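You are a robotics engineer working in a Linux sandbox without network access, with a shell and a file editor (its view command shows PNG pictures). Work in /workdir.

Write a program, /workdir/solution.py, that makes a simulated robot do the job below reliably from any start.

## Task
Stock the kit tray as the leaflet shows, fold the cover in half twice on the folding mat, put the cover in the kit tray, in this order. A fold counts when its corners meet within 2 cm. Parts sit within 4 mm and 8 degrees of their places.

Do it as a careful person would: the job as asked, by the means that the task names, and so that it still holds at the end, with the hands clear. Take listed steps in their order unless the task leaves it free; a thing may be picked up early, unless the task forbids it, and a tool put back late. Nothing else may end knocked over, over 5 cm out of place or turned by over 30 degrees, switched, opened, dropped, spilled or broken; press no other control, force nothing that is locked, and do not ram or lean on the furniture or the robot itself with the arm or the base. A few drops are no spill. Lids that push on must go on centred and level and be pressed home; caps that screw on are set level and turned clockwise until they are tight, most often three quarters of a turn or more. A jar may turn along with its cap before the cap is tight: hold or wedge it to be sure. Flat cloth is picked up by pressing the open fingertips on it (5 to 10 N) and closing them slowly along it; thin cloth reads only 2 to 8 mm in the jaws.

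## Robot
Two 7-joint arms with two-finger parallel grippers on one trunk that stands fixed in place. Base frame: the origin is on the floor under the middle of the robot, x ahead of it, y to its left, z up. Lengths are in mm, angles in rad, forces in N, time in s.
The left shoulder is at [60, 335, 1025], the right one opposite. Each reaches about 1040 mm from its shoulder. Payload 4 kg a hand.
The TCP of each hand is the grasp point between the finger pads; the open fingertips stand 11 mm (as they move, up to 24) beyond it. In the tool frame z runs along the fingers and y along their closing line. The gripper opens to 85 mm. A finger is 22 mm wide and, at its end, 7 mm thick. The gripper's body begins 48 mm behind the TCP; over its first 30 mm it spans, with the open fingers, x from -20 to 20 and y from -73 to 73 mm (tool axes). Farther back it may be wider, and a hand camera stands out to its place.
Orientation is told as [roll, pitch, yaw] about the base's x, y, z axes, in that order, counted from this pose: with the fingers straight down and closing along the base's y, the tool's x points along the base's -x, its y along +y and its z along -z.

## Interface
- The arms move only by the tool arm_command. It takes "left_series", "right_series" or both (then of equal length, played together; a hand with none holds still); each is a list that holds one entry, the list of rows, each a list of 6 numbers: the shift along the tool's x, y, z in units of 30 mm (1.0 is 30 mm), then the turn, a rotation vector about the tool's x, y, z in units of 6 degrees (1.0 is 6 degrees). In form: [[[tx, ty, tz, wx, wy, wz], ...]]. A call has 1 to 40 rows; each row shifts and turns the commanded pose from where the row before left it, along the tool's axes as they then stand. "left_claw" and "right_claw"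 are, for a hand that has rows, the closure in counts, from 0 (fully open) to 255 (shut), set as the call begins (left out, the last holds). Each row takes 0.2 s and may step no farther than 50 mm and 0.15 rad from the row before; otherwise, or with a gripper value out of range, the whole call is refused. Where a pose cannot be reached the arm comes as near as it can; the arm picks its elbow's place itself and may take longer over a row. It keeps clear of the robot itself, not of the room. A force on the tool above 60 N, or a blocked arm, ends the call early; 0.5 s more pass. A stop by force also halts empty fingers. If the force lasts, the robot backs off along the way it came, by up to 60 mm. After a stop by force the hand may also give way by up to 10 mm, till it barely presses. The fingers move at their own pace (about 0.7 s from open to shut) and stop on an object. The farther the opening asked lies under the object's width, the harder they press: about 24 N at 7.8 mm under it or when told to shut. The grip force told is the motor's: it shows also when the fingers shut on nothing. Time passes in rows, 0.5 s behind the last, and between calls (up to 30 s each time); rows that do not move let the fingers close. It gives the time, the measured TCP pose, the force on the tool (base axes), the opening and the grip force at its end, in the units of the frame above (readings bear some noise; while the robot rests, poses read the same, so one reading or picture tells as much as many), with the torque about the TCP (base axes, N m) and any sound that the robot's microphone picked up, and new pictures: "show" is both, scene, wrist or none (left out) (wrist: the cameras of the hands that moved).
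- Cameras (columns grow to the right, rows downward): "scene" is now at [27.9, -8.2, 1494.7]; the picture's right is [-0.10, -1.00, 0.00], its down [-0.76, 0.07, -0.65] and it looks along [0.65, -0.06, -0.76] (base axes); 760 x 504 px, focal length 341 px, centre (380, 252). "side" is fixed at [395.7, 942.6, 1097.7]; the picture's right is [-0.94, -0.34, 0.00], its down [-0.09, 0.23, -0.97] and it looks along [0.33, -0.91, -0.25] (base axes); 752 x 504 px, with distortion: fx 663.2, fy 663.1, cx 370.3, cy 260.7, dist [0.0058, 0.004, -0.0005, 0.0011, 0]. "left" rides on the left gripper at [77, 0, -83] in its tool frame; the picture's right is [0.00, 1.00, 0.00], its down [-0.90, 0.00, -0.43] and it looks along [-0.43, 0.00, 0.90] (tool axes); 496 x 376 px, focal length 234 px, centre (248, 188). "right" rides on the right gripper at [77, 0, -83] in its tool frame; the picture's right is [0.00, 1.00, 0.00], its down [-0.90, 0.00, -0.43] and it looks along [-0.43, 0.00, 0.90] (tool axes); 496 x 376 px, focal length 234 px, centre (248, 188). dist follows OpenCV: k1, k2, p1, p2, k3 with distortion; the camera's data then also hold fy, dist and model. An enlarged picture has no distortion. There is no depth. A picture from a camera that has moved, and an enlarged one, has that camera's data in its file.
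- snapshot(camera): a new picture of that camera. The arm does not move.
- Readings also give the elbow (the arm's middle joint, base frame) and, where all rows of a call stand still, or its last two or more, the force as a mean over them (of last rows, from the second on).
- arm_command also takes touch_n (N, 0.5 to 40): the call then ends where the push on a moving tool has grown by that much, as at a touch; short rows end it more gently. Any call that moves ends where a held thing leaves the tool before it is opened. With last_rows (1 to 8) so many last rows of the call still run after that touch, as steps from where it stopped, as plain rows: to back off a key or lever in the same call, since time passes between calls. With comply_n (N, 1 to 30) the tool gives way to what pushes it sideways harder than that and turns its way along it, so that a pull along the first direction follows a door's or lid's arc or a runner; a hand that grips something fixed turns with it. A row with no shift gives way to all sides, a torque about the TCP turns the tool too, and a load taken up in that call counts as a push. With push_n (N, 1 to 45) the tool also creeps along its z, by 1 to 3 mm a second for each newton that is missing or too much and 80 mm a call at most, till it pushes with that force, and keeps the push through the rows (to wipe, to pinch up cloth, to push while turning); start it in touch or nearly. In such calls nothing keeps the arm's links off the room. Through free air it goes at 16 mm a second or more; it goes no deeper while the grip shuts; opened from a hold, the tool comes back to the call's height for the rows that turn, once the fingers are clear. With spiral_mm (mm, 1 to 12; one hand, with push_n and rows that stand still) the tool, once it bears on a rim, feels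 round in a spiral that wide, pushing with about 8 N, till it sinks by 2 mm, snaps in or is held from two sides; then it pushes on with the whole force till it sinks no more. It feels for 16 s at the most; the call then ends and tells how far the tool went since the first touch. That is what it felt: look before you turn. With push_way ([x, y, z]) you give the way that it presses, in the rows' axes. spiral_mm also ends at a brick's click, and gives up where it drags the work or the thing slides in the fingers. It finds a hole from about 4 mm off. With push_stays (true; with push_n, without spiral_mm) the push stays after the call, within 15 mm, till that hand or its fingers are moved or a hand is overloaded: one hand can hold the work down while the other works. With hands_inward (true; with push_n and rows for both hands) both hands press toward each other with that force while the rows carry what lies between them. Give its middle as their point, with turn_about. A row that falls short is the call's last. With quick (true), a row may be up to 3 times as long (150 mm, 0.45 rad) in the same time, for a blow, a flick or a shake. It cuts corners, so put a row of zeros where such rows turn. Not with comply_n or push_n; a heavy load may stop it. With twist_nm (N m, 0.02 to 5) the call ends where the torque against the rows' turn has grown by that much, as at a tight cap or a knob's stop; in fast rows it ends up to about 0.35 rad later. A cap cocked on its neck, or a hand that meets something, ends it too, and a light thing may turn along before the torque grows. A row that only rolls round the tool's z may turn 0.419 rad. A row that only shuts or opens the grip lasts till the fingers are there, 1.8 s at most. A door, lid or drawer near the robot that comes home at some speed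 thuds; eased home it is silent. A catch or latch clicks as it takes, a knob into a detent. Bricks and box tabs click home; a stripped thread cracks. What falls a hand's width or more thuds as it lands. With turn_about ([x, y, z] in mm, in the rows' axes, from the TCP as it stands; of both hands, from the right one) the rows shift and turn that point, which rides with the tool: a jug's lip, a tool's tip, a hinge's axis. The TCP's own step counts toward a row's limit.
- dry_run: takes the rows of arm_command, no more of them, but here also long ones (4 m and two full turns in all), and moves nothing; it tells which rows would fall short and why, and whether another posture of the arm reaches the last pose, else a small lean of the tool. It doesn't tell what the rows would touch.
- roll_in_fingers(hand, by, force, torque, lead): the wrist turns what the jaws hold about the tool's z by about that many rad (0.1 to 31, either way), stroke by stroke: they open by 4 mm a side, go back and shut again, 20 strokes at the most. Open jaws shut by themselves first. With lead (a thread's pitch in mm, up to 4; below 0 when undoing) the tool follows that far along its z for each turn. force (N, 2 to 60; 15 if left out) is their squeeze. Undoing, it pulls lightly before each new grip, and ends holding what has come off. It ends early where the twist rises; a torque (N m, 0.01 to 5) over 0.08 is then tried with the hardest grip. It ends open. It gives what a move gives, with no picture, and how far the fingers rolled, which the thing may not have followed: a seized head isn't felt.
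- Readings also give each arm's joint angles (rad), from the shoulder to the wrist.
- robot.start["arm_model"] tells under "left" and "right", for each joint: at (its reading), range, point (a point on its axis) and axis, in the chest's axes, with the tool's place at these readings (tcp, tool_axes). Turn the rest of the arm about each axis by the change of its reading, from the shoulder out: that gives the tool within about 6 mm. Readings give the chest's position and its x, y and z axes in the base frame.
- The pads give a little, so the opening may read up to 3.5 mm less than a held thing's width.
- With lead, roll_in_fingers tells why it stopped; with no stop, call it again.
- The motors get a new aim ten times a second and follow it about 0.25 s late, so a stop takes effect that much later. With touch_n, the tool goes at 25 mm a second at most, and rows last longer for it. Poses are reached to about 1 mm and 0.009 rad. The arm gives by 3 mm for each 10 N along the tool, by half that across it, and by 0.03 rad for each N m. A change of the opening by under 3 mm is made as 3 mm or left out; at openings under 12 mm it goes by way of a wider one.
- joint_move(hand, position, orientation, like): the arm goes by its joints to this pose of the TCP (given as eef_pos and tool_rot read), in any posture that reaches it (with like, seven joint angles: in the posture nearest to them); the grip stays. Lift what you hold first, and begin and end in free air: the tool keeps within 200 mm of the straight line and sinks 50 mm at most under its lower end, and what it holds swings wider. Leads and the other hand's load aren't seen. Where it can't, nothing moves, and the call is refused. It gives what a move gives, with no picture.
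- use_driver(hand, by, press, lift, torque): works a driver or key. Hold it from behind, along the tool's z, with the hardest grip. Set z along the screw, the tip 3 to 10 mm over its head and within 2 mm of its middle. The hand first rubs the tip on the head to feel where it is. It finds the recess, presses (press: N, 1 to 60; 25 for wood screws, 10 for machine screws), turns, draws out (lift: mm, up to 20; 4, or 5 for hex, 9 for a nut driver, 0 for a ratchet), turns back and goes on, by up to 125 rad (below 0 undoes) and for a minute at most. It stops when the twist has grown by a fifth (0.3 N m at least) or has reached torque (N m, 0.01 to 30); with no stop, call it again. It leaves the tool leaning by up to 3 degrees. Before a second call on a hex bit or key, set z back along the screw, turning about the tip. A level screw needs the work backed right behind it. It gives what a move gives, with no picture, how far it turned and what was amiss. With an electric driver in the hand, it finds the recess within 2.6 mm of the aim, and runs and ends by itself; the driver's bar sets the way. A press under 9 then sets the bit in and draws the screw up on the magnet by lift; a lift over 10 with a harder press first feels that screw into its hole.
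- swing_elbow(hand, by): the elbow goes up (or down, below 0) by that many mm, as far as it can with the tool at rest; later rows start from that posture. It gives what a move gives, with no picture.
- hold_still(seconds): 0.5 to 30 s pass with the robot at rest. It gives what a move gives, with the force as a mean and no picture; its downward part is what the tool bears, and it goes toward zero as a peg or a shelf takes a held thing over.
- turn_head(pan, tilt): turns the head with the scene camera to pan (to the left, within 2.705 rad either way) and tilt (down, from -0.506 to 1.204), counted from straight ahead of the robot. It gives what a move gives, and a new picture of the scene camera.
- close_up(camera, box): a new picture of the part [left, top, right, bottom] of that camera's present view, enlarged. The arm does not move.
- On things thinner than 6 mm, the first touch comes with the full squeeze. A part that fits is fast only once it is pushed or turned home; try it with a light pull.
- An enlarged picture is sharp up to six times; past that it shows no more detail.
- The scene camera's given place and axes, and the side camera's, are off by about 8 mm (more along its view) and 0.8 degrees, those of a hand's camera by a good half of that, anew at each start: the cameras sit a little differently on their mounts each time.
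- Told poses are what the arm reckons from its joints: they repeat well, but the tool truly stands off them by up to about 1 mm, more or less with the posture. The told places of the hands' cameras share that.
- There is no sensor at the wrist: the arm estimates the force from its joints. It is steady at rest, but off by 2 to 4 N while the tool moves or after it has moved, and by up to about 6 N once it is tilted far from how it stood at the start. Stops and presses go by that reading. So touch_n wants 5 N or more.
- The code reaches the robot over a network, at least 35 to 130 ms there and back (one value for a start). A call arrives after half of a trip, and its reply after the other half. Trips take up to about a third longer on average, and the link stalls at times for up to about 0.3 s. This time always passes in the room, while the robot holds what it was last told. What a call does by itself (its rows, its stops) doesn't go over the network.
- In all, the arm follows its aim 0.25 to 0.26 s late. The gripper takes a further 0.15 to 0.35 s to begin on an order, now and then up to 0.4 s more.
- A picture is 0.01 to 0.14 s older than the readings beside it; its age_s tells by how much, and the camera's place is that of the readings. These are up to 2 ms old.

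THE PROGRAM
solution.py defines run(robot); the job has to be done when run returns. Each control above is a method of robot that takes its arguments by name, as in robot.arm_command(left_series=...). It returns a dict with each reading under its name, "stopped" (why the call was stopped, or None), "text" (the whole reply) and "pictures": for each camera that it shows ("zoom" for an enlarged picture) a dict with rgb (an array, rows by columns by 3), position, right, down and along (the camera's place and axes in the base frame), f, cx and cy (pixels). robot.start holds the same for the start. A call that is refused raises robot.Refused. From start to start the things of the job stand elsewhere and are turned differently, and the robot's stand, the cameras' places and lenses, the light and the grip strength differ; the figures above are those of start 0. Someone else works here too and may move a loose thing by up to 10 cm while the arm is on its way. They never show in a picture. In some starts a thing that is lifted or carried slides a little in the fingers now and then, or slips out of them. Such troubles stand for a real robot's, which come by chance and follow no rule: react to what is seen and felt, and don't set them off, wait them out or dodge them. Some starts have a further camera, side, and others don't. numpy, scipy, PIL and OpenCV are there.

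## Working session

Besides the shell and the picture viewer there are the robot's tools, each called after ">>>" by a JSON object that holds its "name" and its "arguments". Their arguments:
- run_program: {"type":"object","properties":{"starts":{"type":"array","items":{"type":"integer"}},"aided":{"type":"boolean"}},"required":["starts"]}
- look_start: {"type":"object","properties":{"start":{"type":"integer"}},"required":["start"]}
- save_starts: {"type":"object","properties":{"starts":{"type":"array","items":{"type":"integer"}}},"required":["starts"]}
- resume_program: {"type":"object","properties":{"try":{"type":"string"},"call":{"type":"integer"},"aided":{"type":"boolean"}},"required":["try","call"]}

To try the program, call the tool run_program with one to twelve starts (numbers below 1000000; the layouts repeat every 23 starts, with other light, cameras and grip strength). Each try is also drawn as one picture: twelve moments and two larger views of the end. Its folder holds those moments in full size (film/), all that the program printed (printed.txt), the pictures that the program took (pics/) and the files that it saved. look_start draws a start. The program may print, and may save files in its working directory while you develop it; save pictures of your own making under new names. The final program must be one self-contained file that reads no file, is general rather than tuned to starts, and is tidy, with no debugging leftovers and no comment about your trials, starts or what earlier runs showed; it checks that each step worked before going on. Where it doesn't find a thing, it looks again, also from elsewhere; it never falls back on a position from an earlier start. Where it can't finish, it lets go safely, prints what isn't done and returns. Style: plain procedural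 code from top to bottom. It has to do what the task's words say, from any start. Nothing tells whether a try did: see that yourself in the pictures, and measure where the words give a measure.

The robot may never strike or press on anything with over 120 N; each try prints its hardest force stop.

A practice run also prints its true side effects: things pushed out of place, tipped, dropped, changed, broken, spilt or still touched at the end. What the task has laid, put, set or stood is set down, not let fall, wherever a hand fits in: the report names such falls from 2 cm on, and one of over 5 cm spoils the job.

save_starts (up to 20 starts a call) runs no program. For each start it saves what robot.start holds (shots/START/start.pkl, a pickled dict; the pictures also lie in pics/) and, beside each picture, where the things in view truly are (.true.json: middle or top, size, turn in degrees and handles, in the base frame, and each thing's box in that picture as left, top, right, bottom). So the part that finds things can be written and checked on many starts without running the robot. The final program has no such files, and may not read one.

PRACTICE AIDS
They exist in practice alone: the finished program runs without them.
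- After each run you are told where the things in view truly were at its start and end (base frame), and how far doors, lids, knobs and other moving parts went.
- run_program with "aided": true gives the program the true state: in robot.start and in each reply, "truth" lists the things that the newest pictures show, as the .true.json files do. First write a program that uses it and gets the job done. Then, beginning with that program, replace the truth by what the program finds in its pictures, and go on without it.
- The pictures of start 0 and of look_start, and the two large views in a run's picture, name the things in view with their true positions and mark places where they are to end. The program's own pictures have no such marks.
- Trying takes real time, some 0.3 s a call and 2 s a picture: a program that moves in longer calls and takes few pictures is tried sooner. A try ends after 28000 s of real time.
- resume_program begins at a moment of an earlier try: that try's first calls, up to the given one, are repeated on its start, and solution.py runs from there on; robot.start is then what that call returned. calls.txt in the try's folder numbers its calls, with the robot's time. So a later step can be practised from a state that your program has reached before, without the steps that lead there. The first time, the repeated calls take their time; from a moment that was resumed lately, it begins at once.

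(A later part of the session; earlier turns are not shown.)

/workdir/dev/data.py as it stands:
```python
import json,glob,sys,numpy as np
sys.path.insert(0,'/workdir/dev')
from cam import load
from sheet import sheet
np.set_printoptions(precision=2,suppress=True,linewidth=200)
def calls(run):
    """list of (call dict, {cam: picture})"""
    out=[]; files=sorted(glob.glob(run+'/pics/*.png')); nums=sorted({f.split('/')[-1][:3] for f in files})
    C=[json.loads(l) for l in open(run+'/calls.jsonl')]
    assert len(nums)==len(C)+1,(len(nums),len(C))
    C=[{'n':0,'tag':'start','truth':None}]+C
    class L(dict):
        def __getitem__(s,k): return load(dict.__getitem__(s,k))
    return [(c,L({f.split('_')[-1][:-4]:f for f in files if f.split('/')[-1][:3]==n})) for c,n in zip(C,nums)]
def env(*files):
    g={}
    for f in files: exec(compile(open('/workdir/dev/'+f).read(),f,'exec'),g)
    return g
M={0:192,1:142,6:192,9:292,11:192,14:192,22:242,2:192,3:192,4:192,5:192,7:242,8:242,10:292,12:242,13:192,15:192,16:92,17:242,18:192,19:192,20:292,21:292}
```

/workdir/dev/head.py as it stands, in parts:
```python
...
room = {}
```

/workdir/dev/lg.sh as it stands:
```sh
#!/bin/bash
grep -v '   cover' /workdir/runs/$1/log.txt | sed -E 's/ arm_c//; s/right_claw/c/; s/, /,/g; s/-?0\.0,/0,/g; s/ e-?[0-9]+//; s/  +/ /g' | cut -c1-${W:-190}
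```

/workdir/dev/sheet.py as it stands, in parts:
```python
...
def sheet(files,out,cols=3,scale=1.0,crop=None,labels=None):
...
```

```bash
cd /workdir && cat dev/vision.py dev/survey.py
```

```text
def camera_axes(picture):
    return np.column_stack([picture["right"], picture["down"], picture["along"]])


def corrected(picture, error):
    frame = camera_axes(picture)
    right, down, along = (frame @ turn(error[3:] / 1000)).T
    return dict(picture, position=picture["position"] + frame @ error[:3], right=right, down=down, along=along)


def developed(camera, picture):
    """The picture with its camera's mounting error and colour cast taken out."""
    rgb = np.asarray(picture["rgb"], np.float32) * np.float32(room["gain"][camera])
    return dict(corrected(picture, room["error"][camera]), rgb=rgb)


def snap(robot, camera):
    return developed(camera, robot.snapshot(camera=camera)["pictures"][camera])


def zoom_on(robot, camera, picture, points):
    pixels = project(picture, points).reshape(-1, 2)
    size = np.array(picture["rgb"].shape[1::-1])
    low, high = np.clip(pixels.min(0), 0, size - 40), np.clip(pixels.max(0), 40, size)
    box = [int(value) for value in (*low, *np.maximum(high, low + 40))]
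    return developed(camera, robot.close_up(camera=camera, box=box)["pictures"]["zoom"])


def project(picture, points):
    local = (np.asarray(points, float) - picture["position"]) @ camera_axes(picture)
    return local[..., :2] / np.maximum(local[..., 2:], 1.0) * picture["f"] + [picture["cx"], picture["cy"]]


def sight_line(picture, pixels):
    local = (np.asarray(pixels, float) - [picture["cx"], picture["cy"]]) / picture["f"]
    return local @ camera_axes(picture)[:, :2].T + picture["along"]


def on_level(picture, pixels, z):
    line = sight_line(picture, pixels)
    return picture["position"] + line * (z - picture["position"][2]) / line[..., 2:]


def at_level(points, z):
    points = np.asarray(points, float)[..., :2]
    return np.concatenate([points, np.full(points.shape[:-1] + (1,), float(z))], -1)


def colours_at(picture, points):
    pixels = (project(picture, points) - 0.5).astype(np.float32)
    return cv2.remap(picture["rgb"], pixels[..., 0], pixels[..., 1], cv2.INTER_LINEAR)


def lattice(low, high, cell):
    return np.stack(np.meshgrid(*[np.arange(a, b, cell) for a, b in zip(low, high)], indexing="ij"), -1)


def plan_view(picture, grid, z):
    return colours_at(picture, at_level(grid, z))


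def peak(scores):
    return np.unravel_index(np.argmax(scores), scores.shape)


def tint(rgb, first, second):
    return (rgb[..., first] - rgb[..., second]) / (rgb[..., first] + rgb[..., second] + 10)


def is_table(rgb):
    return (tint(rgb, 1, 0) > 0.1) & (tint(rgb, 2, 0) > 0.04) & (rgb[..., 1] > 25)


def is_pale(rgb):
    return (tint(rgb, 1, 0) < 0.08) & (tint(rgb, 0, 2) < 0.2) & (rgb[..., 1] > 55)


def is_webbing(rgb):
    return (tint(rgb, 1, 0) > 0.08) & (tint(rgb, 1, 2) > 0.035)


def is_red(rgb):
    return (tint(rgb, 0, 1) > 0.25) & (tint(rgb, 1, 2) < 0.17)


def local_to_base(frame, points):
    points = np.asarray(points, float)
    return frame[:2] + points[..., :1] * heading(frame[2]) + points[..., 1:2] * heading(frame[2] + np.pi / 2)


def base_to_local(frame, points):
    return (np.asarray(points, float)[..., :2] - frame[:2]) @ np.column_stack(
        [heading(frame[2]), heading(frame[2] + np.pi / 2)])


def outside(frame, size, points):
    return (np.abs(base_to_local(frame, points)) - size / 2).max(-1)


def table_level(pictures):
    """Roughly the table's height: just under the level at which the pictures agree best on what stands on it."""
    def agreement(z):
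        views = np.array([plan_view(picture, lattice(*WORKSPACE, 8.0), z) for picture in pictures])
        table, other = is_table(views).sum(0), (is_pale(views) | (tint(views, 0, 2) > 0.3)).sum(0)
        return (table * (table - 1)).sum() / ((table * (table - 1 + other)).sum() + 1)

    return max(np.arange(600.0, 900.0, 8.0), key=agreement) - 8


def find_rectangle(pictures, size, z, beside=None):
    """Frame of the pale rectangle of this size that stands out from the table, or None."""
    grid, offsets = lattice(*WORKSPACE, 6.0), lattice((-360, -360), (361, 361), 6.0)
    views = np.array([plan_view(picture, grid, z) for picture in pictures])
    pale, table = is_pale(views).sum(0), is_table(views).sum(0)
    bare = cv2.findNonZero(cv2.erode(np.uint8(table > pale), np.ones((3, 3))))
    if bare is None:
        return None
    top = cv2.dilate(cv2.fillConvexPoly(np.zeros(table.shape, np.uint8), cv2.convexHull(bare), 1), np.ones((7, 7)))
    evidence = np.float32(top * (pale - table) / np.maximum(pale + table, 1))
    if beside is not None:
        evidence[outside(beside, MAT_SIZE, grid) < 10] = 0
    best = 0.3, None
    for yaw in np.arange(-0.36, 0.37, 0.06):
        beyond = outside(vec(0, 0, yaw), size, offsets)
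        inner, outer = (cv2.filter2D(evidence, -1, np.float32(band / band.sum()), borderType=cv2.BORDER_CONSTANT)
                        for band in (abs(beyond + 24) < 20, abs(beyond - 13) < 11))
        score = np.maximum(inner, 0) * (0.5 - outer / 2)
        if score.max() > best[0]:
            best = score.max(), np.r_[grid[peak(score)], yaw]
    return best[1]


def rim_points(picture, frame, size, z, span, raised):
    """Rows of [column, row, axis, side] where a pale rectangle's edge shows against the table."""
    found = []
    for axis, side in ((0, 1), (0, -1), (1, 1), (1, -1)):
        if raised and side * base_to_local(frame, picture["position"])[axis] > size[axis] / 2:
            continue
        along, across = np.arange(22 - size[1 - axis] / 2, size[1 - axis] / 2 - 21, 6.0), np.arange(-span, span, 0.25)
        local = np.zeros((len(along), len(across), 2))
        local[..., axis], local[..., 1 - axis] = side * (size[axis] / 2 + across), along[:, None]
        points = at_level(local_to_base(frame, local), z)
        for line, row in zip(points, cv2.blur(colours_at(picture, points), (5, 1))):
            table = is_table(row)
            change = np.flatnonzero(~table[:-1] & table[1:])
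            if len(change) != 1 or not 14 <= change[0] < len(row) - 16:
                continue
            line, row = line[change[0] - 14:change[0] + 16], row[change[0] - 14:change[0] + 16]
            top = np.argmax(row[:15, 0]) if raised else 0
            bright, dark = row[top, 0] if raised else row[:5, 0].mean(), row[-5:, 0].mean()
            if is_pale(row[top]) and is_table(row[-1]) and bright > 1.4 * dark:
                index = top + np.clip((row[top:, 0] - dark) / (bright - dark) * 2 - 0.5, 0, 1).sum() - 0.5
                found.append(np.r_[project(picture, line[0] + index * (line[1] - line[0])), axis, side])
    return np.reshape(found, (-1, 4))


def rim_misses(picture, marks, frame, size, z):
    local = base_to_local(frame, on_level(picture, marks[:, :2], z))
    axis = marks[:, 2].astype(int)
    return marks[:, 3] * local[np.arange(len(marks)), axis] - size[axis] / 2


def fit_rim(pictures, frame, size, z, raised):
    """The rectangle's frame refined from its edges, or None if they do not show where they should."""
    for span in (20, 9):
        marks = [rim_points(picture, frame, size, z, span, raised) for picture in pictures]
        if min(sum((found[:, 2] == axis).sum() for found in marks) for axis in (0, 1)) < 6:
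            return None
        fit = least_squares(lambda state: np.concatenate([rim_misses(picture, found, state, size, z)
                                                          for picture, found in zip(pictures, marks)]),
                            frame, loss="soft_l1", f_scale=0.5, x_scale=[1, 1, 0.005])
        frame = fit.x
    return frame if np.median(np.abs(fit.fun)) < 1 else None


def ring_mean(image, cell, inner, outer):
    reach = int(outer / cell) * cell
    radius = np.linalg.norm(lattice((-reach, -reach), (reach + 0.1, reach + 0.1), cell), axis=-1)
    ring = np.float32((radius >= inner) & (radius <= outer))
    return cv2.filter2D(np.float32(image), -1, ring / ring.sum())


def round_scores(picture, kind, grid, z):
    """How well the top of a spool, coil or reel fits at each point of a grid with 2 mm cells."""
    view, radius = plan_view(picture, grid, z), PARTS[kind][0] / 2
    face = is_webbing(view) if kind == "coil" else is_pale(view)
    dark = 1 - ring_mean(view[..., 1], 2, 0, 4) / (ring_mean(view[..., 1], 2, 9, 14) + 1)
    alone = 1 - 0.7 * ring_mean(face, 2, radius + 2, radius + 6)
    return np.clip(dark / 0.6, 0, 1) * ring_mean(face, 2, 9, radius - 2) ** 2 * alone


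def hole_in(picture, guess, span=4.0, plane=np.eye(3)):
    """Centre and half axes of the hole near the guess, as they appear in the plane's x and y, or None."""
    def light(points):
        return colours_at(picture, guess + points @ plane[:, :2].T)[..., 1]

    grid = lattice((-span - 9, -span - 9), (span + 9.1, span + 9.1), 0.5)
    shade = np.log(light(grid) + 8)
    step = (ring_mean(shade, 0.5, 6.5, 8.5) - ring_mean(shade, 0.5, 3.5, 5.5)) * (np.abs(grid).max(-1) <= span)
    centre, ways, radii = grid[peak(step)], heading(np.arange(48) * np.pi / 24).T, np.arange(3.0, 9.0, 0.04)
    terms = np.column_stack([np.ones(48), ways, ways[:, 0] ** 2 - ways[:, 1] ** 2])
    for _ in range(2):
        slope = np.diff(cv2.GaussianBlur(light(centre + ways[:, None] * radii[:, None]), (41, 1), 7), axis=1)
        edge = radii[np.argmax(slope, axis=1)]
        fit = least_squares(lambda shape: terms @ shape - edge, vec(HOLE, 0, 0, 0), loss="soft_l1", f_scale=0.08)
        centre = centre + fit.x[1:3]
    if step.max() < 0.15 or np.percentile(np.abs(fit.fun), 60) > 0.6:
        return None
    return guess + plane[:, :2] @ centre, fit.x[0] + fit.x[3], fit.x[0] - fit.x[3]


def red_outline(picture):
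    red = cv2.morphologyEx(np.uint8(is_red(cv2.blur(picture["rgb"], (2, 2)))), cv2.MORPH_OPEN, np.ones((3, 3), np.uint8))
    count, labels, stats, _ = cv2.connectedComponentsWithStats(cv2.dilate(red, np.ones((5, 5), np.uint8)))
    if count < 2 or stats[1:, 4].max() < 200:
        return None
    rows, columns = np.nonzero((labels == 1 + np.argmax(stats[1:, 4])) & (red > 0))
    return cv2.convexHull(np.int32(np.column_stack([columns, rows])))[:, 0] * 1.0


def box_misses(picture, outline, top, frame):
    """How far, in mm, a box with this top centre and these axes overlaps the outline in 24 directions."""
    width, height, _ = PARTS["box"]
    corners = top + (lattice((0, 0, 0), (2, 2, 2), 1).reshape(-1, 3) - [0.5, 0.5, 1]) * [width, BOX_LENGTH, height] @ frame.T
    ways = heading(np.arange(24) * np.pi / 12)
    depth = (top - picture["position"]) @ picture["along"]
    return ((project(picture, corners) @ ways).max(0) - (outline @ ways).max(0) - 0.3) * depth / picture["f"]


def find_box(pictures, z):
    """Frame of the standing tack box (yaw across its width) whose top is on this level, or None."""
    fits = []
    for picture in pictures:
        outline = red_outline(picture)
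        for yaw in np.arange(0 if outline is None else 3) * np.pi / 3:
            fits.append(least_squares(lambda state: box_misses(picture, outline, at_level(state, z), turn(UP * state[2])),
                                      np.r_[on_level(picture, outline.mean(0), z - 20)[:2], yaw],
                                      loss="soft_l1", x_scale=[1, 1, 0.03], max_nfev=25))
    best = min(fits, key=lambda fit: fit.cost, default=None)
    return best.x if best is not None and np.percentile(np.abs(best.fun), 80) < 2.5 else None


def find_parts(pictures):
    """The parts that stand outside the tray, each as (kind, frame)."""
    grid, parts = lattice((380, -950), (1050, 500), 2.0), []
    loose = (outside(room["tray"], TRAY_SIZE, grid) > 8) & (grid[..., 0] < room["tray"][0] + 130)
    scores = {kind: loose * sum(cv2.dilate(round_scores(picture, kind, grid, room["table"] + PARTS[kind][1]), np.ones((3, 3)))
                                for picture in pictures) for kind in ("spool", "coil", "reel")}
    while len(parts) < 5:
        wanted = [kind for kind in scores if sum(k == kind for k, _ in parts) < sum(step[0] == kind for step in KIT)]
        kind = max(wanted, key=lambda name: scores[name].max())
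        if scores[kind].max() < 1.25:
            break
        place = grid[peak(cv2.GaussianBlur(scores[kind], (0, 0), 1))]
        parts.append((kind, np.r_[place, 0]))
        for score in scores.values():
            score[np.linalg.norm(grid - place, axis=-1) < 36] = 0
    box = find_box(pictures, room["table"] + PARTS["box"][1])
    return parts + [("box", box)] * int(box is not None and outside(room["tray"], TRAY_SIZE, box) > 8)


def calibrate(shots, spans, parts=()):
    """Fit the cameras' mounting errors, the mat, the tray and the table's height to edges and holes."""
    holes = [(PARTS[kind][1], frame[:2]) for kind, frame in parts if kind != "box"]
    state = np.concatenate([room["error"][camera] for camera in CAMERAS]
                           + [room["mat"], room["tray"], [room["table"]]] + [place for _, place in holes])
    spread = np.r_[[3] * 3, [5] * 3, [3] * 3, [5] * 3, [5, 5, 10], [9] * 3]

    def view(state, camera, picture):
        return corrected(picture, state[6 * CAMERAS.index(camera):][:6] - room["error"][camera])

    def rims(state):
        return (state[18:21], MAT_SIZE, state[24] + MAT_TOP), (state[21:24], TRAY_SIZE, state[24] + TRAY_RIM)

    def hole_top(state, index):
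        return np.r_[state[25 + 2 * index:27 + 2 * index], state[24] + holes[index][0]]

    def misses(state):
        found = [0.3 * state[:18] / spread, 0.003 * (state - first)[18:]]
        for (camera, picture), edges, spots in zip(shots, marks, sightings):
            picture = view(state, camera, picture)
            found += [0.3 * rim_misses(picture, edge, *rim) for edge, rim in zip(edges, rims(state))]
            found += [project(picture, hole_top(state, index)) - pixel for index, pixel in spots]
        return np.concatenate(found)

    first, shots = state, [(camera, developed(camera, picture)) for camera, picture in shots]
    for span in spans:
        marks, sightings = [], []
        for camera, picture in shots:
            picture = view(state, camera, picture)
            marks.append([rim_points(picture, *rim, span, raised) for raised, rim in enumerate(rims(state))])
            spots = [(index, hole_in(picture, hole_top(state, index))) for index in range(len(holes))]
            sightings.append([(index, project(picture, hole[0])) for index, hole in spots
                              if hole is not None and abs(hole[1] - HOLE) + abs(hole[2] - HOLE) < 1.5])
        scale = np.r_[spread, [3, 3, 0.01] * 2, [3] * (len(state) - 24)]
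        state = least_squares(misses, state, loss="soft_l1", f_scale=span / 30, x_scale=scale, max_nfev=15).x
    room.update(error=dict(zip(CAMERAS, state[:18].reshape(3, 6))), mat=state[18:21], tray=state[21:24], table=state[24])
    return np.median(np.abs(misses(state)))


def balance_colours(shots):
    grid = lattice(*WORKSPACE, 6.0)
    grey = (outside(room["mat"], MAT_SIZE, grid) < -15) | (outside(room["tray"], TRAY_SIZE, grid) < -30)
    for camera in CAMERAS:
        rgb = np.concatenate([plan_view(developed(camera, picture), grid, room["table"])[grey]
                              for name, picture in shots if name == camera])
        rgb = rgb[is_pale(rgb) & (rgb.max(1) < 245)]
        if len(rgb) > 200:
            room["gain"][camera] = room["gain"][camera] * np.median(rgb[:, 1:2] / rgb, axis=0)


def right_edge(pictures):
    """The y at which the table ends on the right; a wall may stand anywhere beyond it."""
    grid = lattice((room["tray"][0] - 260, -1100), (room["tray"][0] + 40, room["tray"][1]), 3.0)
    table = is_table(np.array([plan_view(picture, grid, room["table"]) for picture in pictures])).any(0)
    ends = [grid[0, np.argmax(np.convolve(row, np.ones(4), "same") > 3), 1] for row in table if row.sum() > 8]
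    return float(np.median(ends)) if ends else room["wall"]


def over_tray(x, y, z, yaw, lean=0.0):
    """A pose of the right hand given in the tray's frame, leaning towards its camera's side."""
    yaw += room["tray"][2]
    return np.r_[local_to_base(room["tray"], (x, y)), room["table"] + z, yaw, -lean * heading(yaw)]


def parked(hand):
    return vec(430, 600 if hand == "left" else -300, room["table"] + 260, home_yaw(hand), 0, 0)


def face_head(robot, place):
    pan = bearing(place[:2] - vec(30, 0))
    return note(robot.turn_head(pan=pan, tilt=0.83))["pictures"]["scene"]


def find_mat_and_tray(shots):
    pictures = [developed(camera, picture) for camera, picture in shots]
    table = table_level(pictures)
    mat = find_rectangle(pictures, MAT_SIZE, table)
    tray = None if mat is None else find_rectangle(pictures, TRAY_SIZE, table + 15, mat)
    if tray is not None:
        room.update(mat=mat, tray=tray, table=table)
    return tray is not None


def survey(robot):
    """Look at the table from several sides, calibrate the cameras on it and list the loose parts."""
    shots = [(camera, robot.start["pictures"][camera]) for camera in CAMERAS]
    sides = [0, 500, -500]
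    while not find_mat_and_tray(shots):
        if not sides:
            raise RuntimeError("the folding mat and the kit tray were not found")
        shots.append(("scene", face_head(robot, vec(720, sides.pop(0)))))
    room["wall"] = room["tray"][1] - 300
    room["scene"] = face_head(robot, room["mat"][:2] - vec(0, 120))
    mat, table, shots = room["mat"], room["table"], []
    lefts = [reaching("left", vec(mat[0] + x, mat[1] + y, table + z), yaw, least=lean) for x, y, z, yaw, lean in
             ((-70, 150, 280, 1.6, 0), (-130, 120, 290, 3.1, 0.35), (-150, 200, 170, 3.1, 0.2), (-70, 0, 280, 4.6, 0))]
    rights = [over_tray(*pose) for pose in ((-200, 110, 300, -1.57), (-265, -150, 300, -3.14, 0.3), (-200, 0, 170, -3.14, 0.25),
                                            (-200, -50, 290, -4.6), (-265, 150, 300, -3.14, 0.3))]
    for left, right in zip(lefts + [None], rights):
        move(robot, {"left": parked("left") if left is None else left, "right": right}, rest=2, grip={"left": 85, "right": 85})
        shots += [(hand, robot.snapshot(camera=hand)["pictures"][hand]) for hand in ("right", "left")[:1 + (left is not None)]]
    shots.append(("scene", robot.snapshot(camera="scene")["pictures"]["scene"]))
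    find_mat_and_tray(shots)
    balance_colours(shots)
    calibrate(shots, (36, 24, 14))
    views = [developed(camera, picture) for camera, picture in shots if camera == "right"]
    if calibrate(shots, (9, 9), find_parts(views)) > 0.6:
        raise RuntimeError("the cameras could not be calibrated on the mat and the tray")
    views = [developed(camera, picture) for camera, picture in shots if camera == "right"]
    room.update(wall=right_edge(views), parts=find_parts(views))


def look_again(robot, height=300):
    """Find the tray and the loose parts anew, from four places above them."""
    views = []
    for x, y in ((-275, -150), (-275, 0), (-275, 170), (-130, 0)):
        pose = over_tray(x, y, height, -np.pi, 0.3)
        pose[1] = max(pose[1], room["wall"] + 150)
        move(robot, {"right": pose}, rest=2, grip={"right": 85})
        views.append(snap(robot, "right"))
    level = room["table"] + TRAY_RIM
    for tray in (room["tray"], find_rectangle(views, TRAY_SIZE, level, room["mat"])):
        tray = None if tray is None else fit_rim(views, tray, TRAY_SIZE, level, True)
        if tray is not None:
            room["tray"] = tray
            break
    room["parts"] = find_parts(views)
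    return views
```

```bash
cd /workdir && cat dev/stock.py dev/exp4.py
```

```text
def hand_points(pose, width):
    """Points on the outside of the fingers, the wrist and the hand camera."""
    tip, half = tip_length(width), width / 2
    knuckle = np.clip(half + 35, 64, 73)
    points = [(x, half + y, z) for z in np.arange(tip, tip - 38, -6) for x in (-11, 0, 11) for y in (0, 4, 7.5)]
    points += [(x, half + 13.5, z) for z in np.arange(tip - 6, tip - 38, -6) for x in (-8, 0, 8)]
    points += [(a * x, y, z) for z in (tip - 39, -35, -48, -78) for a in (-1, 0, 1)
               for x, y in ((20, half + 2), (20, half + 18), (14, min(knuckle, half + 34 - z - 25)))]
    points += [(x, -y, z) for x, y, z in points]
    points += [(*radius * heading(angle), z) for z, radius in ((-80, 38), (-115, 40), (-150, 47), (-200, 47), (-310, 52))
               for angle in np.arange(0, 6.2, 0.4)]
    points += [(x, y, z) for x in (60, 80, 98) for y in (-16, 0, 16) for z in (-60, -105)]
    return pose[:3] + np.array(points) @ axes(pose).T


def gap_to(points, kind, frame, foot=0.0):
    width, height, _ = PARTS[kind]
    if kind == "box":
        beside = outside(frame, vec(width, BOX_LENGTH), points)
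    else:
        beside = np.linalg.norm(points[:, :2] - frame[:2], axis=1) - width / 2
    return np.maximum(beside, points[:, 2] - room["table"] - foot - height).min()


def clearance(pose, width, others):
    """The least gap between the hand and the wall, the table, the tray, its kit and the other parts."""
    points = hand_points(pose, width)
    beside = (np.abs(base_to_local(room["tray"], points)[:, None] - TRAY_BLOCKS[:, :2]) - TRAY_BLOCKS[:, 2:4]).max(-1)
    gaps = [np.maximum(beside, points[:, 2:] - room["table"] - TRAY_BLOCKS[:, 4]).min(),
            points[:, 1].min() - room["wall"], points[:, 2].min() - room["table"] + 3]
    gaps += [gap_to(points, kind, place_in_tray(y), TRAY_FLOOR + foot) for kind, y, foot in room["stocked"]]
    return min(gaps + [gap_to(points, *part) for part in others])


def place_in_tray(y):
    return np.r_[local_to_base(room["tray"], (PEG_ROW, y)), room["tray"][2] + np.pi / 2]


def grasp_pose(kind, place, foot, yaw, lean, width):
    """The pose whose fingertips hold a part that stands on this level."""
    height = PARTS[kind][2] + tip_length(width) * np.cos(lean) + 5 * abs(lean)
    return np.r_[place[:2], foot + height, yaw, -lean * heading(yaw)]


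def plan_grasp(kind, frame, others, near):
    """Yaw, lean, width across the jaws and opening of the best grasp: clear, upright and near the given yaw."""
    if kind == "box":
        ways = [(wrap(frame[2], np.pi / 2) - quarter * np.pi / 2) for quarter in range(5)]
        ways = [(yaw, BOX_LENGTH if abs(np.cos(yaw - frame[2])) > 0.5 else PARTS[kind][0]) for yaw in ways]
    else:
        ways = [(yaw, PARTS[kind][0]) for yaw in -np.pi / 12 * np.arange(2, 21)]
    best = (np.inf, None)
    for lean in (0, 0.1, -0.1, 0.2, -0.2, 0.3, 0.45, 0.6):
        for (yaw, width), spare in ((way, spare) for way in ways if -5.4 < way[0] < -0.1 for spare in (18, 10)):
            cost = 25 * abs(lean) + abs(yaw - near) - 0.2 * spare + 12 * (width == BOX_LENGTH)
            pose, jaws = grasp_pose(kind, frame, room["table"], yaw, lean, width), min(width + spare, 85)
            if cost < best[0] and within_reach("right", shifted(pose, z=70)):
                cost += 2 * max(7 - clearance(pose, jaws, others), 0)
                best = min(best, (cost, (yaw, lean, width, jaws)), key=lambda entry: entry[0])
    return best[1]


def placing_yaw(kind, y, foot, lean):
    width, floor = PARTS[kind][0], room["table"] + TRAY_FLOOR + foot
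    yaws = room["tray"][2] - (vec(np.pi) if kind == "box" else np.arange(0.6, 5.3, 0.05))
    return max(yaws, key=lambda yaw: min(clearance(grasp_pose(kind, place_in_tray(y), floor, yaw, lean, width), width + 7,
                                                   room["parts"]), 5) - 0.4 * abs(yaw + 2.3))


def check_tray(robot, yaw):
    """Measure the tray with the hand turned as it will be when placing, so that the camera's error cancels."""
    pose = over_tray(*(vec(-50, 0) + 50 * heading(yaw)), 160, yaw, 0.3)
    if not move(robot, {"right": pose}, rest=2, grip={"right": 85}):
        return False
    tray = fit_rim([snap(robot, "right")], room["tray"], TRAY_SIZE, room["table"] + TRAY_RIM, True)
    LOG('tray', room["tray"], tray)
    if tray is not None:
        room["tray"] = tray
    return tray is not None


def spot_part(picture, kind, frame, radius):
    """The part's frame if the picture shows it within this distance of where it is expected."""
    level = room["table"] + PARTS[kind][1]
    if kind == "box":
        found = find_box([picture], level)
    else:
        grid = lattice(frame[:2] - 50, frame[:2] + 50, 2.0)
        scores = round_scores(picture, kind, grid, level) * (np.linalg.norm(grid - frame[:2], axis=-1) < radius)
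        hole = hole_in(picture, at_level(grid[peak(scores)], level)) if scores.max() > 0.25 else None
        found = None if hole is None else np.r_[hole[0][:2], 0]
    return found if found is not None and norm(found[:2] - frame[:2]) < radius else None


def rise(robot, height):
    """Go straight up, and only then back from the wall and from the limit of the arm's reach."""
    pose = here("right")
    top = shifted(pose, z=max(room["table"] + height - pose[2], 0))
    top = shifted(top, x=0 if within_reach("right", top) else -25, y=max(0, room["wall"] + 100 - pose[1]))
    return move(robot, {"right": [shifted(pose, z=min(70, top[2] - pose[2])), top]})


def approach(robot, pose, jaws):
    """Bring the open hand to 70 mm over a grasp; it turns only where it is well clear of the wall."""
    high = shifted(pose, y=max(0, room["wall"] + 150 - pose[1]), z=110)
    return move(robot, {"right": [shifted(high, x=0 if within_reach("right", high) else -25), shifted(pose, z=70)]},
                rest=2, grip={"right": jaws})


def close_on(robot, pose, width, jaws):
    move(robot, {"right": pose}, step=10, touch_n=8)
    if now["stopped"]:
        return False
    stay(robot, ["right"], 4, grip={"right": 0})
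    if abs(opening("right") - width) < 6:
        return True
    stay(robot, ["right"], 3, grip={"right": jaws})
    return False


def pick_part(robot, part, yaw, lean, width, jaws):
    """Grip a part that stands on the table, looking twice on the way down in case it has been moved."""
    kind, frame = part
    top = room["table"] + PARTS[kind][1]
    if not approach(robot, grasp_pose(kind, frame, room["table"], yaw, lean, width), jaws):
        return False
    for radius in (10, 5):
        found = spot_part(snap(robot, "right"), kind, frame, radius)
        LOG('spot', found)
        if found is None:
            return False
        yaw += wrap(found[2] - frame[2], np.pi)
        frame, pose = found, grasp_pose(kind, found, room["table"], yaw, lean, width)
        if radius == 10:
            move(robot, {"right": shifted(pose, z=top + 10 + tip_length(jaws) - pose[2])}, rest=2)
    if not close_on(robot, pose, width, jaws):
        return False
    room["parts"] = [other for other in room["parts"] if other is not part]
    place, tool = measured("right")
    room["held"] = dict(kind=kind, width=width, lean=lean, top=tool.T @ (at_level(frame, top) - place), hole=None,
                        axes=tool.T @ turn(UP * (here("right")[3] + np.pi / 2 * (width != BOX_LENGTH))))
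    check_hold(robot)
    return True


def check_hold(robot):
    """Measure where the held part's top is in the tool's axes; False if the part is gone or askew."""
    held = room["held"]
    if abs(opening("right") - held["width"]) > 6:
        return False
    place, tool = measured("right")
    top, lie, picture = place + tool @ held["top"], tool @ held["axes"], snap(robot, "right")
    if held["kind"] == "box":
        outline = red_outline(picture)
        if outline is None:
            return False
        fit = least_squares(lambda s: box_misses(picture, outline, top + tool @ s[:3], turn(tool[:, 1] * s[3]) @ lie),
                            np.zeros(4), loss="soft_l1", x_scale=[1, 1, 1, 0.03])
        LOG('hold box', held["top"], fit.x, np.percentile(np.abs(fit.fun), 80))
        held["top"] = held["top"] + fit.x[:3]
        return abs(fit.x[3]) < 0.12
    picture = zoom_on(robot, "right", picture, top + lattice((-22, -22), (23, 23), 44) @ lie[:, :2].T)
    hole = hole_in(picture, top, 12, lie)
    if hole is None:
        LOG('hold none')
        return False
    held["hole"] = held["hole"] or hole[1:]
    scale, squeeze = held["hole"][0] / hole[1], hole[2] / hole[1] * held["hole"][0] / held["hole"][1]
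    LOG('hold', held["top"], 'level', tool.T @ (hole[0] - place), 'scale %.3f squeeze %.3f' % (scale, squeeze), np.array(hole[1:]))
    if norm(hole[0] - top) > 1 or abs(scale - 1) > 0.02:
        top = picture["position"] + (hole[0] - picture["position"]) * scale
    else:
        top = hole[0]
    held["top"] = tool.T @ (top - place)
    return abs(squeeze - 1) < 0.1


def holding_at(place, foot, yaw):
    """The pose that puts the held part's foot on this level over the place."""
    held = room["held"]
    pose = np.r_[place[:2], foot + PARTS[held["kind"]][1], yaw, -held["lean"] * heading(yaw)]
    pose[:3] -= axes(pose) @ held["top"]
    return pose


def carry_to(robot, place, yaw):
    """Carry the held part over the place, no higher than it takes to clear what stands on the way."""
    start, turned = here("right"), here("right")[3]
    way = np.linspace(start[:2], place[:2], 20)
    things = [(frame, PARTS[kind][1]) for kind, frame in room["parts"]]
    things += [(place_in_tray(y), TRAY_FLOOR + foot + PARTS[kind][1]) for kind, y, foot in room["stocked"]]
    tops = [top for frame, top in things if np.linalg.norm(way - frame[:2], axis=1).min() < 80]
    foot = room["table"] + max(tops + [PEG_TOP]) + 9
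    origin = start[:3] + axes(start) @ room["held"]["top"]
    route = [holding_at(origin, foot, turned), holding_at(place, foot, yaw)]
    if start[1] < room["wall"] + 130:
        route.insert(1, holding_at(vec(origin[0], room["wall"] + 130), foot, turned))
    return move(robot, {"right": route}, step=28, rest=1)


def let_go(robot):
    stay(robot, ["right"], 3, grip={"right": min(opening("right") + 6.5, 85)})
    room["held"] = None
    rise(robot, 140)


def set_down(robot):
    """Stand the held part on a free spot beside the tray."""
    def merit(spot, yaw):
        pose = holding_at(spot, room["table"], yaw)
        space = min([norm(spot - frame[:2]) for _, frame in room["parts"]] + [110])
        return (space / 5 + min(clearance(pose, room["held"]["width"] + 8, room["parts"]), 12) * 2 - abs(yaw - here("right")[3])
                - norm(spot - here("right")[:2]) / 60 - 100 * (not within_reach("right", shifted(pose, z=70))))

    spots = local_to_base(room["tray"], [(-225, y) for y in range(-160, 240, 30)] + [(x, 215) for x in (-160, -120)])
    spot, yaw = max(((spot, yaw) for spot in spots for yaw in -np.pi / 4 * np.arange(1, 7)), key=lambda option: merit(*option))
    if carry_to(robot, spot, yaw) and move(robot, {"right": holding_at(spot, room["table"] + 25, yaw)}):
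        move(robot, {"right": holding_at(spot, room["table"] - 8, yaw)}, step=4, touch_n=6)
    let_go(robot)


def seat_part(robot, y, foot, yaw):
    """Carry the held part to its place in the tray and slide it home. True if it got there."""
    place, floor = place_in_tray(y), room["table"] + TRAY_FLOOR + foot
    entry = room["table"] + (TRAY_RIM if room["held"]["kind"] == "box" else PEG_TOP)
    if not (carry_to(robot, place, yaw) and check_hold(robot)):
        return False
    picture, level = snap(robot, "right"), room["table"] + TRAY_RIM
    marks = rim_points(picture, room["tray"], TRAY_SIZE, level, 12, True)
    LOG('rim', len(marks), np.median(rim_misses(picture, marks, room["tray"], TRAY_SIZE, level)) if len(marks) else None)
    seat = holding_at(place, floor, yaw)
    if not move(robot, {"right": holding_at(place, entry + 4, yaw)}, step=20, rest=1):
        return False
    move(robot, {"right": shifted(seat, z=-6)}, step=5, touch_n=7)
    if here("right")[2] > seat[2] + 5:
        stay(robot, ["right"], 3, push_n=10, spiral_mm=5, push_way=(axes(seat).T @ -UP).tolist())
    LOG('seated', here("right") - seat)
    return here("right")[2] < seat[2] + 5


def stock_part(robot, kind, y, foot):
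    near = placing_yaw(kind, y, foot, 0)
    plans = [(part, plan_grasp(*part, [other for other in room["parts"] if other is not part], near))
             for part in room["parts"] if part[0] == kind]
    plans = sorted(((part, plan) for part, plan in plans if plan is not None), key=lambda entry: abs(entry[1][1]))
    if not plans:
        return False
    part, plan = plans[0]
    LOG('plan', part, np.array(plan))
    if not (check_tray(robot, placing_yaw(kind, y, foot, plan[1])) and pick_part(robot, part, *plan)):
        return False
    return plan[2] != BOX_LENGTH and seat_part(robot, y, foot, placing_yaw(kind, y, foot, plan[1]))


def stock_tray(robot):
    for kind, y, foot in KIT:
        for attempt in range(4):
            TAG(kind, y, foot, attempt)
            if stock_part(robot, kind, y, foot):
                let_go(robot)
                room["stocked"].append((kind, y, foot))
                break
            stay(robot, ["right"], 2)
            if room["held"] and opening("right") > 15:
                set_down(robot)
            room["held"] = None
            rise(robot, 150)
            look_again(robot, 300 - 50 * (attempt % 2))
        else:
            raise RuntimeError("the %s could not be put into the tray" % kind)


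def begin(robot):
    note(robot.start)
    room.update(arm_model=robot.start["arm_model"], wall=-560.0, stocked=[], held=None,
                error={camera: np.zeros(6) for camera in CAMERAS}, gain={camera: np.ones(3) for camera in CAMERAS})


def run(robot):
    robot = Spy(robot); begin(robot)
    try:
        survey(robot)
        LOG('ROOM', {k: v for k, v in room.items() if k not in ('arm_model', 'scene')})
        stock_tray(robot)
    except RuntimeError as e:
        print('not done', e)
        for k in range(2): snap(robot, 'scene')
```

```bash
cd /workdir && cat dev/cam.py dev/sheet.py && dev/lg.sh 009_start3 | grep -n -A3 -E 'ROOM|== box' | cut -c1-600 | head -40; grep ROOM -A6 runs/009_start3/log.txt | cut -c1-1500
```

```text
import numpy as np, cv2, json, pickle, glob
def load(path):
    p=json.load(open(path.replace('.png','.json')))
    for k in ('position','right','down','along'): p[k]=np.array(p[k],float)
    p['rgb']=cv2.imread(path)[:,:,::-1].copy()
    return p
def proj(p,X):
    d=np.asarray(X,float)-p['position']
    z=d@p['along']
    return np.stack([p['cx']+p['f']*(d@p['right'])/z,p['cy']+p['f']*(d@p['down'])/z],-1)
def ray(p,uv):
    uv=np.asarray(uv,float)
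    return p['along']+((uv[...,:1]-p['cx'])*p['right']+(uv[...,1:]-p['cy'])*p['down'])/p['f']
def onz(p,uv,z):
    d=ray(p,uv); return p['position']+d*((z-p['position'][2])/d[...,2:])
import sys,numpy as np,cv2
def sheet(files,out,cols=3,scale=1.0,crop=None,labels=None):
    ims=[]
    for i,f in enumerate(files):
        im=cv2.imread(f) if isinstance(f,str) else f
        if crop: im=im[crop[1]:crop[3],crop[0]:crop[2]]
        im=cv2.resize(im,None,fx=scale,fy=scale,interpolation=cv2.INTER_CUBIC if scale>1 else cv2.INTER_AREA)
        lab=labels[i] if labels else (f[-32:] if isinstance(f,str) else str(i))
        im=im.copy()
        cv2.putText(im,str(lab),(3,14),0,0.45,(0,0,0),3);cv2.putText(im,str(lab),(3,14),0,0.45,(0,255,255),1)
        ims.append(im)
    h=max(i.shape[0] for i in ims);w=max(i.shape[1] for i in ims)
    rows=(len(ims)+cols-1)//cols
    S=np.zeros((rows*h,cols*w,3),np.uint8)
    for i,im in enumerate(ims): S[i//cols*h:i//cols*h+im.shape[0],i%cols*w:i%cols*w+im.shape[1]]=im
    cv2.imwrite(out,S)
if __name__=='__main__':
    sheet(sys.argv[4:],sys.argv[1],int(sys.argv[2]),float(sys.argv[3]))
6:ROOM {'wall': -668.0,'stocked': [],'held': None,'error': {'left': array([ 0.38, 1.4 ,-0.26, 3.61, 0.68, 0.26]),'right': array([ 2.78,-0.14,-6.14,-9.41,10.05,-0.76]),'scene': array([ -6.19,-1
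7-== spool 108.0 0.0 0
8-plan ('spool',array([ 540.,-358., 0.])) [-2.36 0. 37. 55. ]
9-#17 26.6 10 c=0 |r [692.8,-386.1,900.7] r[0,0.3,-2.31] F[0.4,1.6,0.1] w85.1
--
159:== box -108.0 0.0 0
160-#107 122.7 2 |r [657.8,-385.8,880.5] r[0,0,-2.3] F[0.9,-0.4,-0.6] w57.6
161-#108 123.7 2 |r [657.9,-386.0,891.1] r[0,0,-2.3] F[2.3,-0.7,-1.4] w57.6
162-#109 126.5 11 c=0 |r [500.2,-498.1,1040.1] r[-0.01,0.3,3.14] F[2.2,0.4,0.4] w85.1
--
166:== box -108.0 0.0 1
167-#117 134.4 2 |r [645.6,-348.7,1040.5] r[0,0.3,3.14] F[0.4,0.6,0.4] w85.1
168-#118 135.4 2 |r [645.6,-348.7,1040.6] r[0,0.3,3.14] F[0.3,0.6,0.4] w85.1
169-#119 137.6 8 c=0 |r [500,-497.4,991.9] r[0,0.3,3.14] F[2.6,0.7,1.0] w85.1
--
173:== box -108.0 0.0 2
174-#127 145.7 2 |r [645.8,-348.5,990.5] r[0,0.3,3.14] F[1.9,-1.6,-0.5] w85.1
175-#128 146.7 2 |r [645.8,-348.5,990.5] r[0,0.3,3.14] F[1.9,-1.6,-0.5] w85.1
176-#129 148.8 8 c=0 |r [500.2,-497.8,1041.3] r[0.01,0.31,3.14] F[2.1,-1.4,-0.3] w85.1
--
180:== box -108.0 0.0 3
181-#137 156.8 2 |r [646.0,-348.3,1041.4] r[0,0.3,-3.14] F[2.3,0.9,0.4] w85.1
182-#138 157.7 2 |r [646.0,-348.3,1041.4] r[0,0.3,-3.14] F[2.3,0.9,0.5] w85.1
183-#139 159.9 8 c=0 |r [500,-497.2,991.1] r[0,0.3,3.14] F[2.9,-0.4,0.6] w85.1
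ROOM {'wall': -668.0, 'stocked': [], 'held': None, 'error': {'left': array([ 0.38,  1.4 , -0.26,  3.61,  0.68,  0.26]), 'right': array([ 2.78, -0.14, -6.14, -9.41, 10.05, -0.76]), 'scene': array([ -6.19, -10.44,  -2.99,  -8.27,   5.67,  -6.51])}, 'gain': {'left': array([0.98, 1.  , 1.05]), 'right': array([1.01, 1.  , 1.04]), 'scene': array([0.98, 1.  , 1.04])}, 'mat': array([717.11, 191.81,  -0.  ]), 'tray': array([ 776.08, -348.66,   -0.  ]), 'table': np.float64(740.8197263338394), 'parts': [('coil', array([ 566., -454.,    0.])), ('spool', array([ 540., -358.,    0.])), ('reel', array([ 540., -242.,    0.])), ('coil', array([ 522., -108.,    0.])), ('reel', array([ 714., -146.,    0.]))]}
== spool 108.0 0.0 0
plan ('spool', array([ 540., -358.,    0.])) [-2.36  0.   37.   55.  ]
#17 26.6 arm_c 10 right_claw=0 |r [692.8, -386.1, 900.7] r[-0.0, 0.3, -2.31] F[0.4, 1.6, 0.1] w85.1 e-505
tray [ 776.08 -348.66   -0.  ] [ 775.74 -348.47   -0.  ]
#19 28.7 arm_c 7 right_claw=90 |r [540.1, -358.2, 870.5] r[0.0, 0.0, -2.36] F[0.5, -1.3, 0.3] w55.0 e-446
spot [ 539.11 -359.24    0.  ]
```

```bash
cd /workdir && cat > dev/t_box.py <<'EOF'
from data import *
import re,ast
def room_of(run,g):
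    line=[l for l in open(run+'/log.txt') if l.startswith('ROOM')][0][5:]
    g['room'].update(eval(line,{'array':np.array,'np':np}))
    return g['room']
if __name__=='__main__':
    g=env('head.py','motion.py','vision.py'); ims=[];labs=[]
    for s in (3,15,17,21):
        run='/workdir/runs/009_start%d'%s; room=room_of(run,g); C=calls(run)
        sel=[(c,p) for c,p in C if c['tag']=='box -108.0 0.0 0' and 'right' in p][:3]
        for c,p in sel:
            pic=g['developed']('right',p['right']); im=np.clip(pic['rgb'],0,255).astype(np.uint8)[:,:,::-1].copy()
            o=g['red_outline'](pic)
            if o is not None: cv2.polylines(im,[np.int32(o)],True,(255,0,0),1)
            ims.append(im); labs.append('%d %s'%(s,g['find_box']([pic],room['table']+45)))
            print(s,[ (t['centre'],t.get('yaw')) for t in c['truth'] if 'box' in t['name']])
    sheet(ims,'/tmp/a.png',3,1.0,labels=labs)
EOF
cd dev && python3 t_box.py
```

```text
Traceback (most recent call last):
  File "/workdir/dev/t_box.py", line 15, in <module>
    if o is not None: cv2.polylines(im,[np.int32(o)],True,(255,0,0),1)
                      ^^^
NameError: name 'cv2' is not defined
```

View /tmp/a.png

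```text
The path /tmp/a.png does not exist. Please provide a valid path.
```

```bash
cd /workdir/dev && sed -i '1s/.*/import json,glob,sys,cv2,numpy as np/' data.py && python3 t_box.py
```

```text
3 [([635.0, -614.0, 762.0], 100.0)]
3 [([635.0, -614.0, 762.0], 100.0)]
3 [([635.0, -614.0, 762.0], 100.0)]
15 [([729.0, -593.0, 762.0], -108.0)]
15 [([729.0, -593.0, 762.0], -108.0)]
15 [([729.0, -593.0, 762.0], -108.0)]
17 [([557.0, -380.0, 762.0], 46.0)]
17 [([557.0, -380.0, 762.0], 46.0)]
17 [([557.0, -380.0, 762.0], 46.0)]
21 [([603.0, -450.0, 762.0], 177.0)]
21 [([603.0, -450.0, 762.0], 177.0)]
21 [([603.0, -450.0, 762.0], 177.0)]
```

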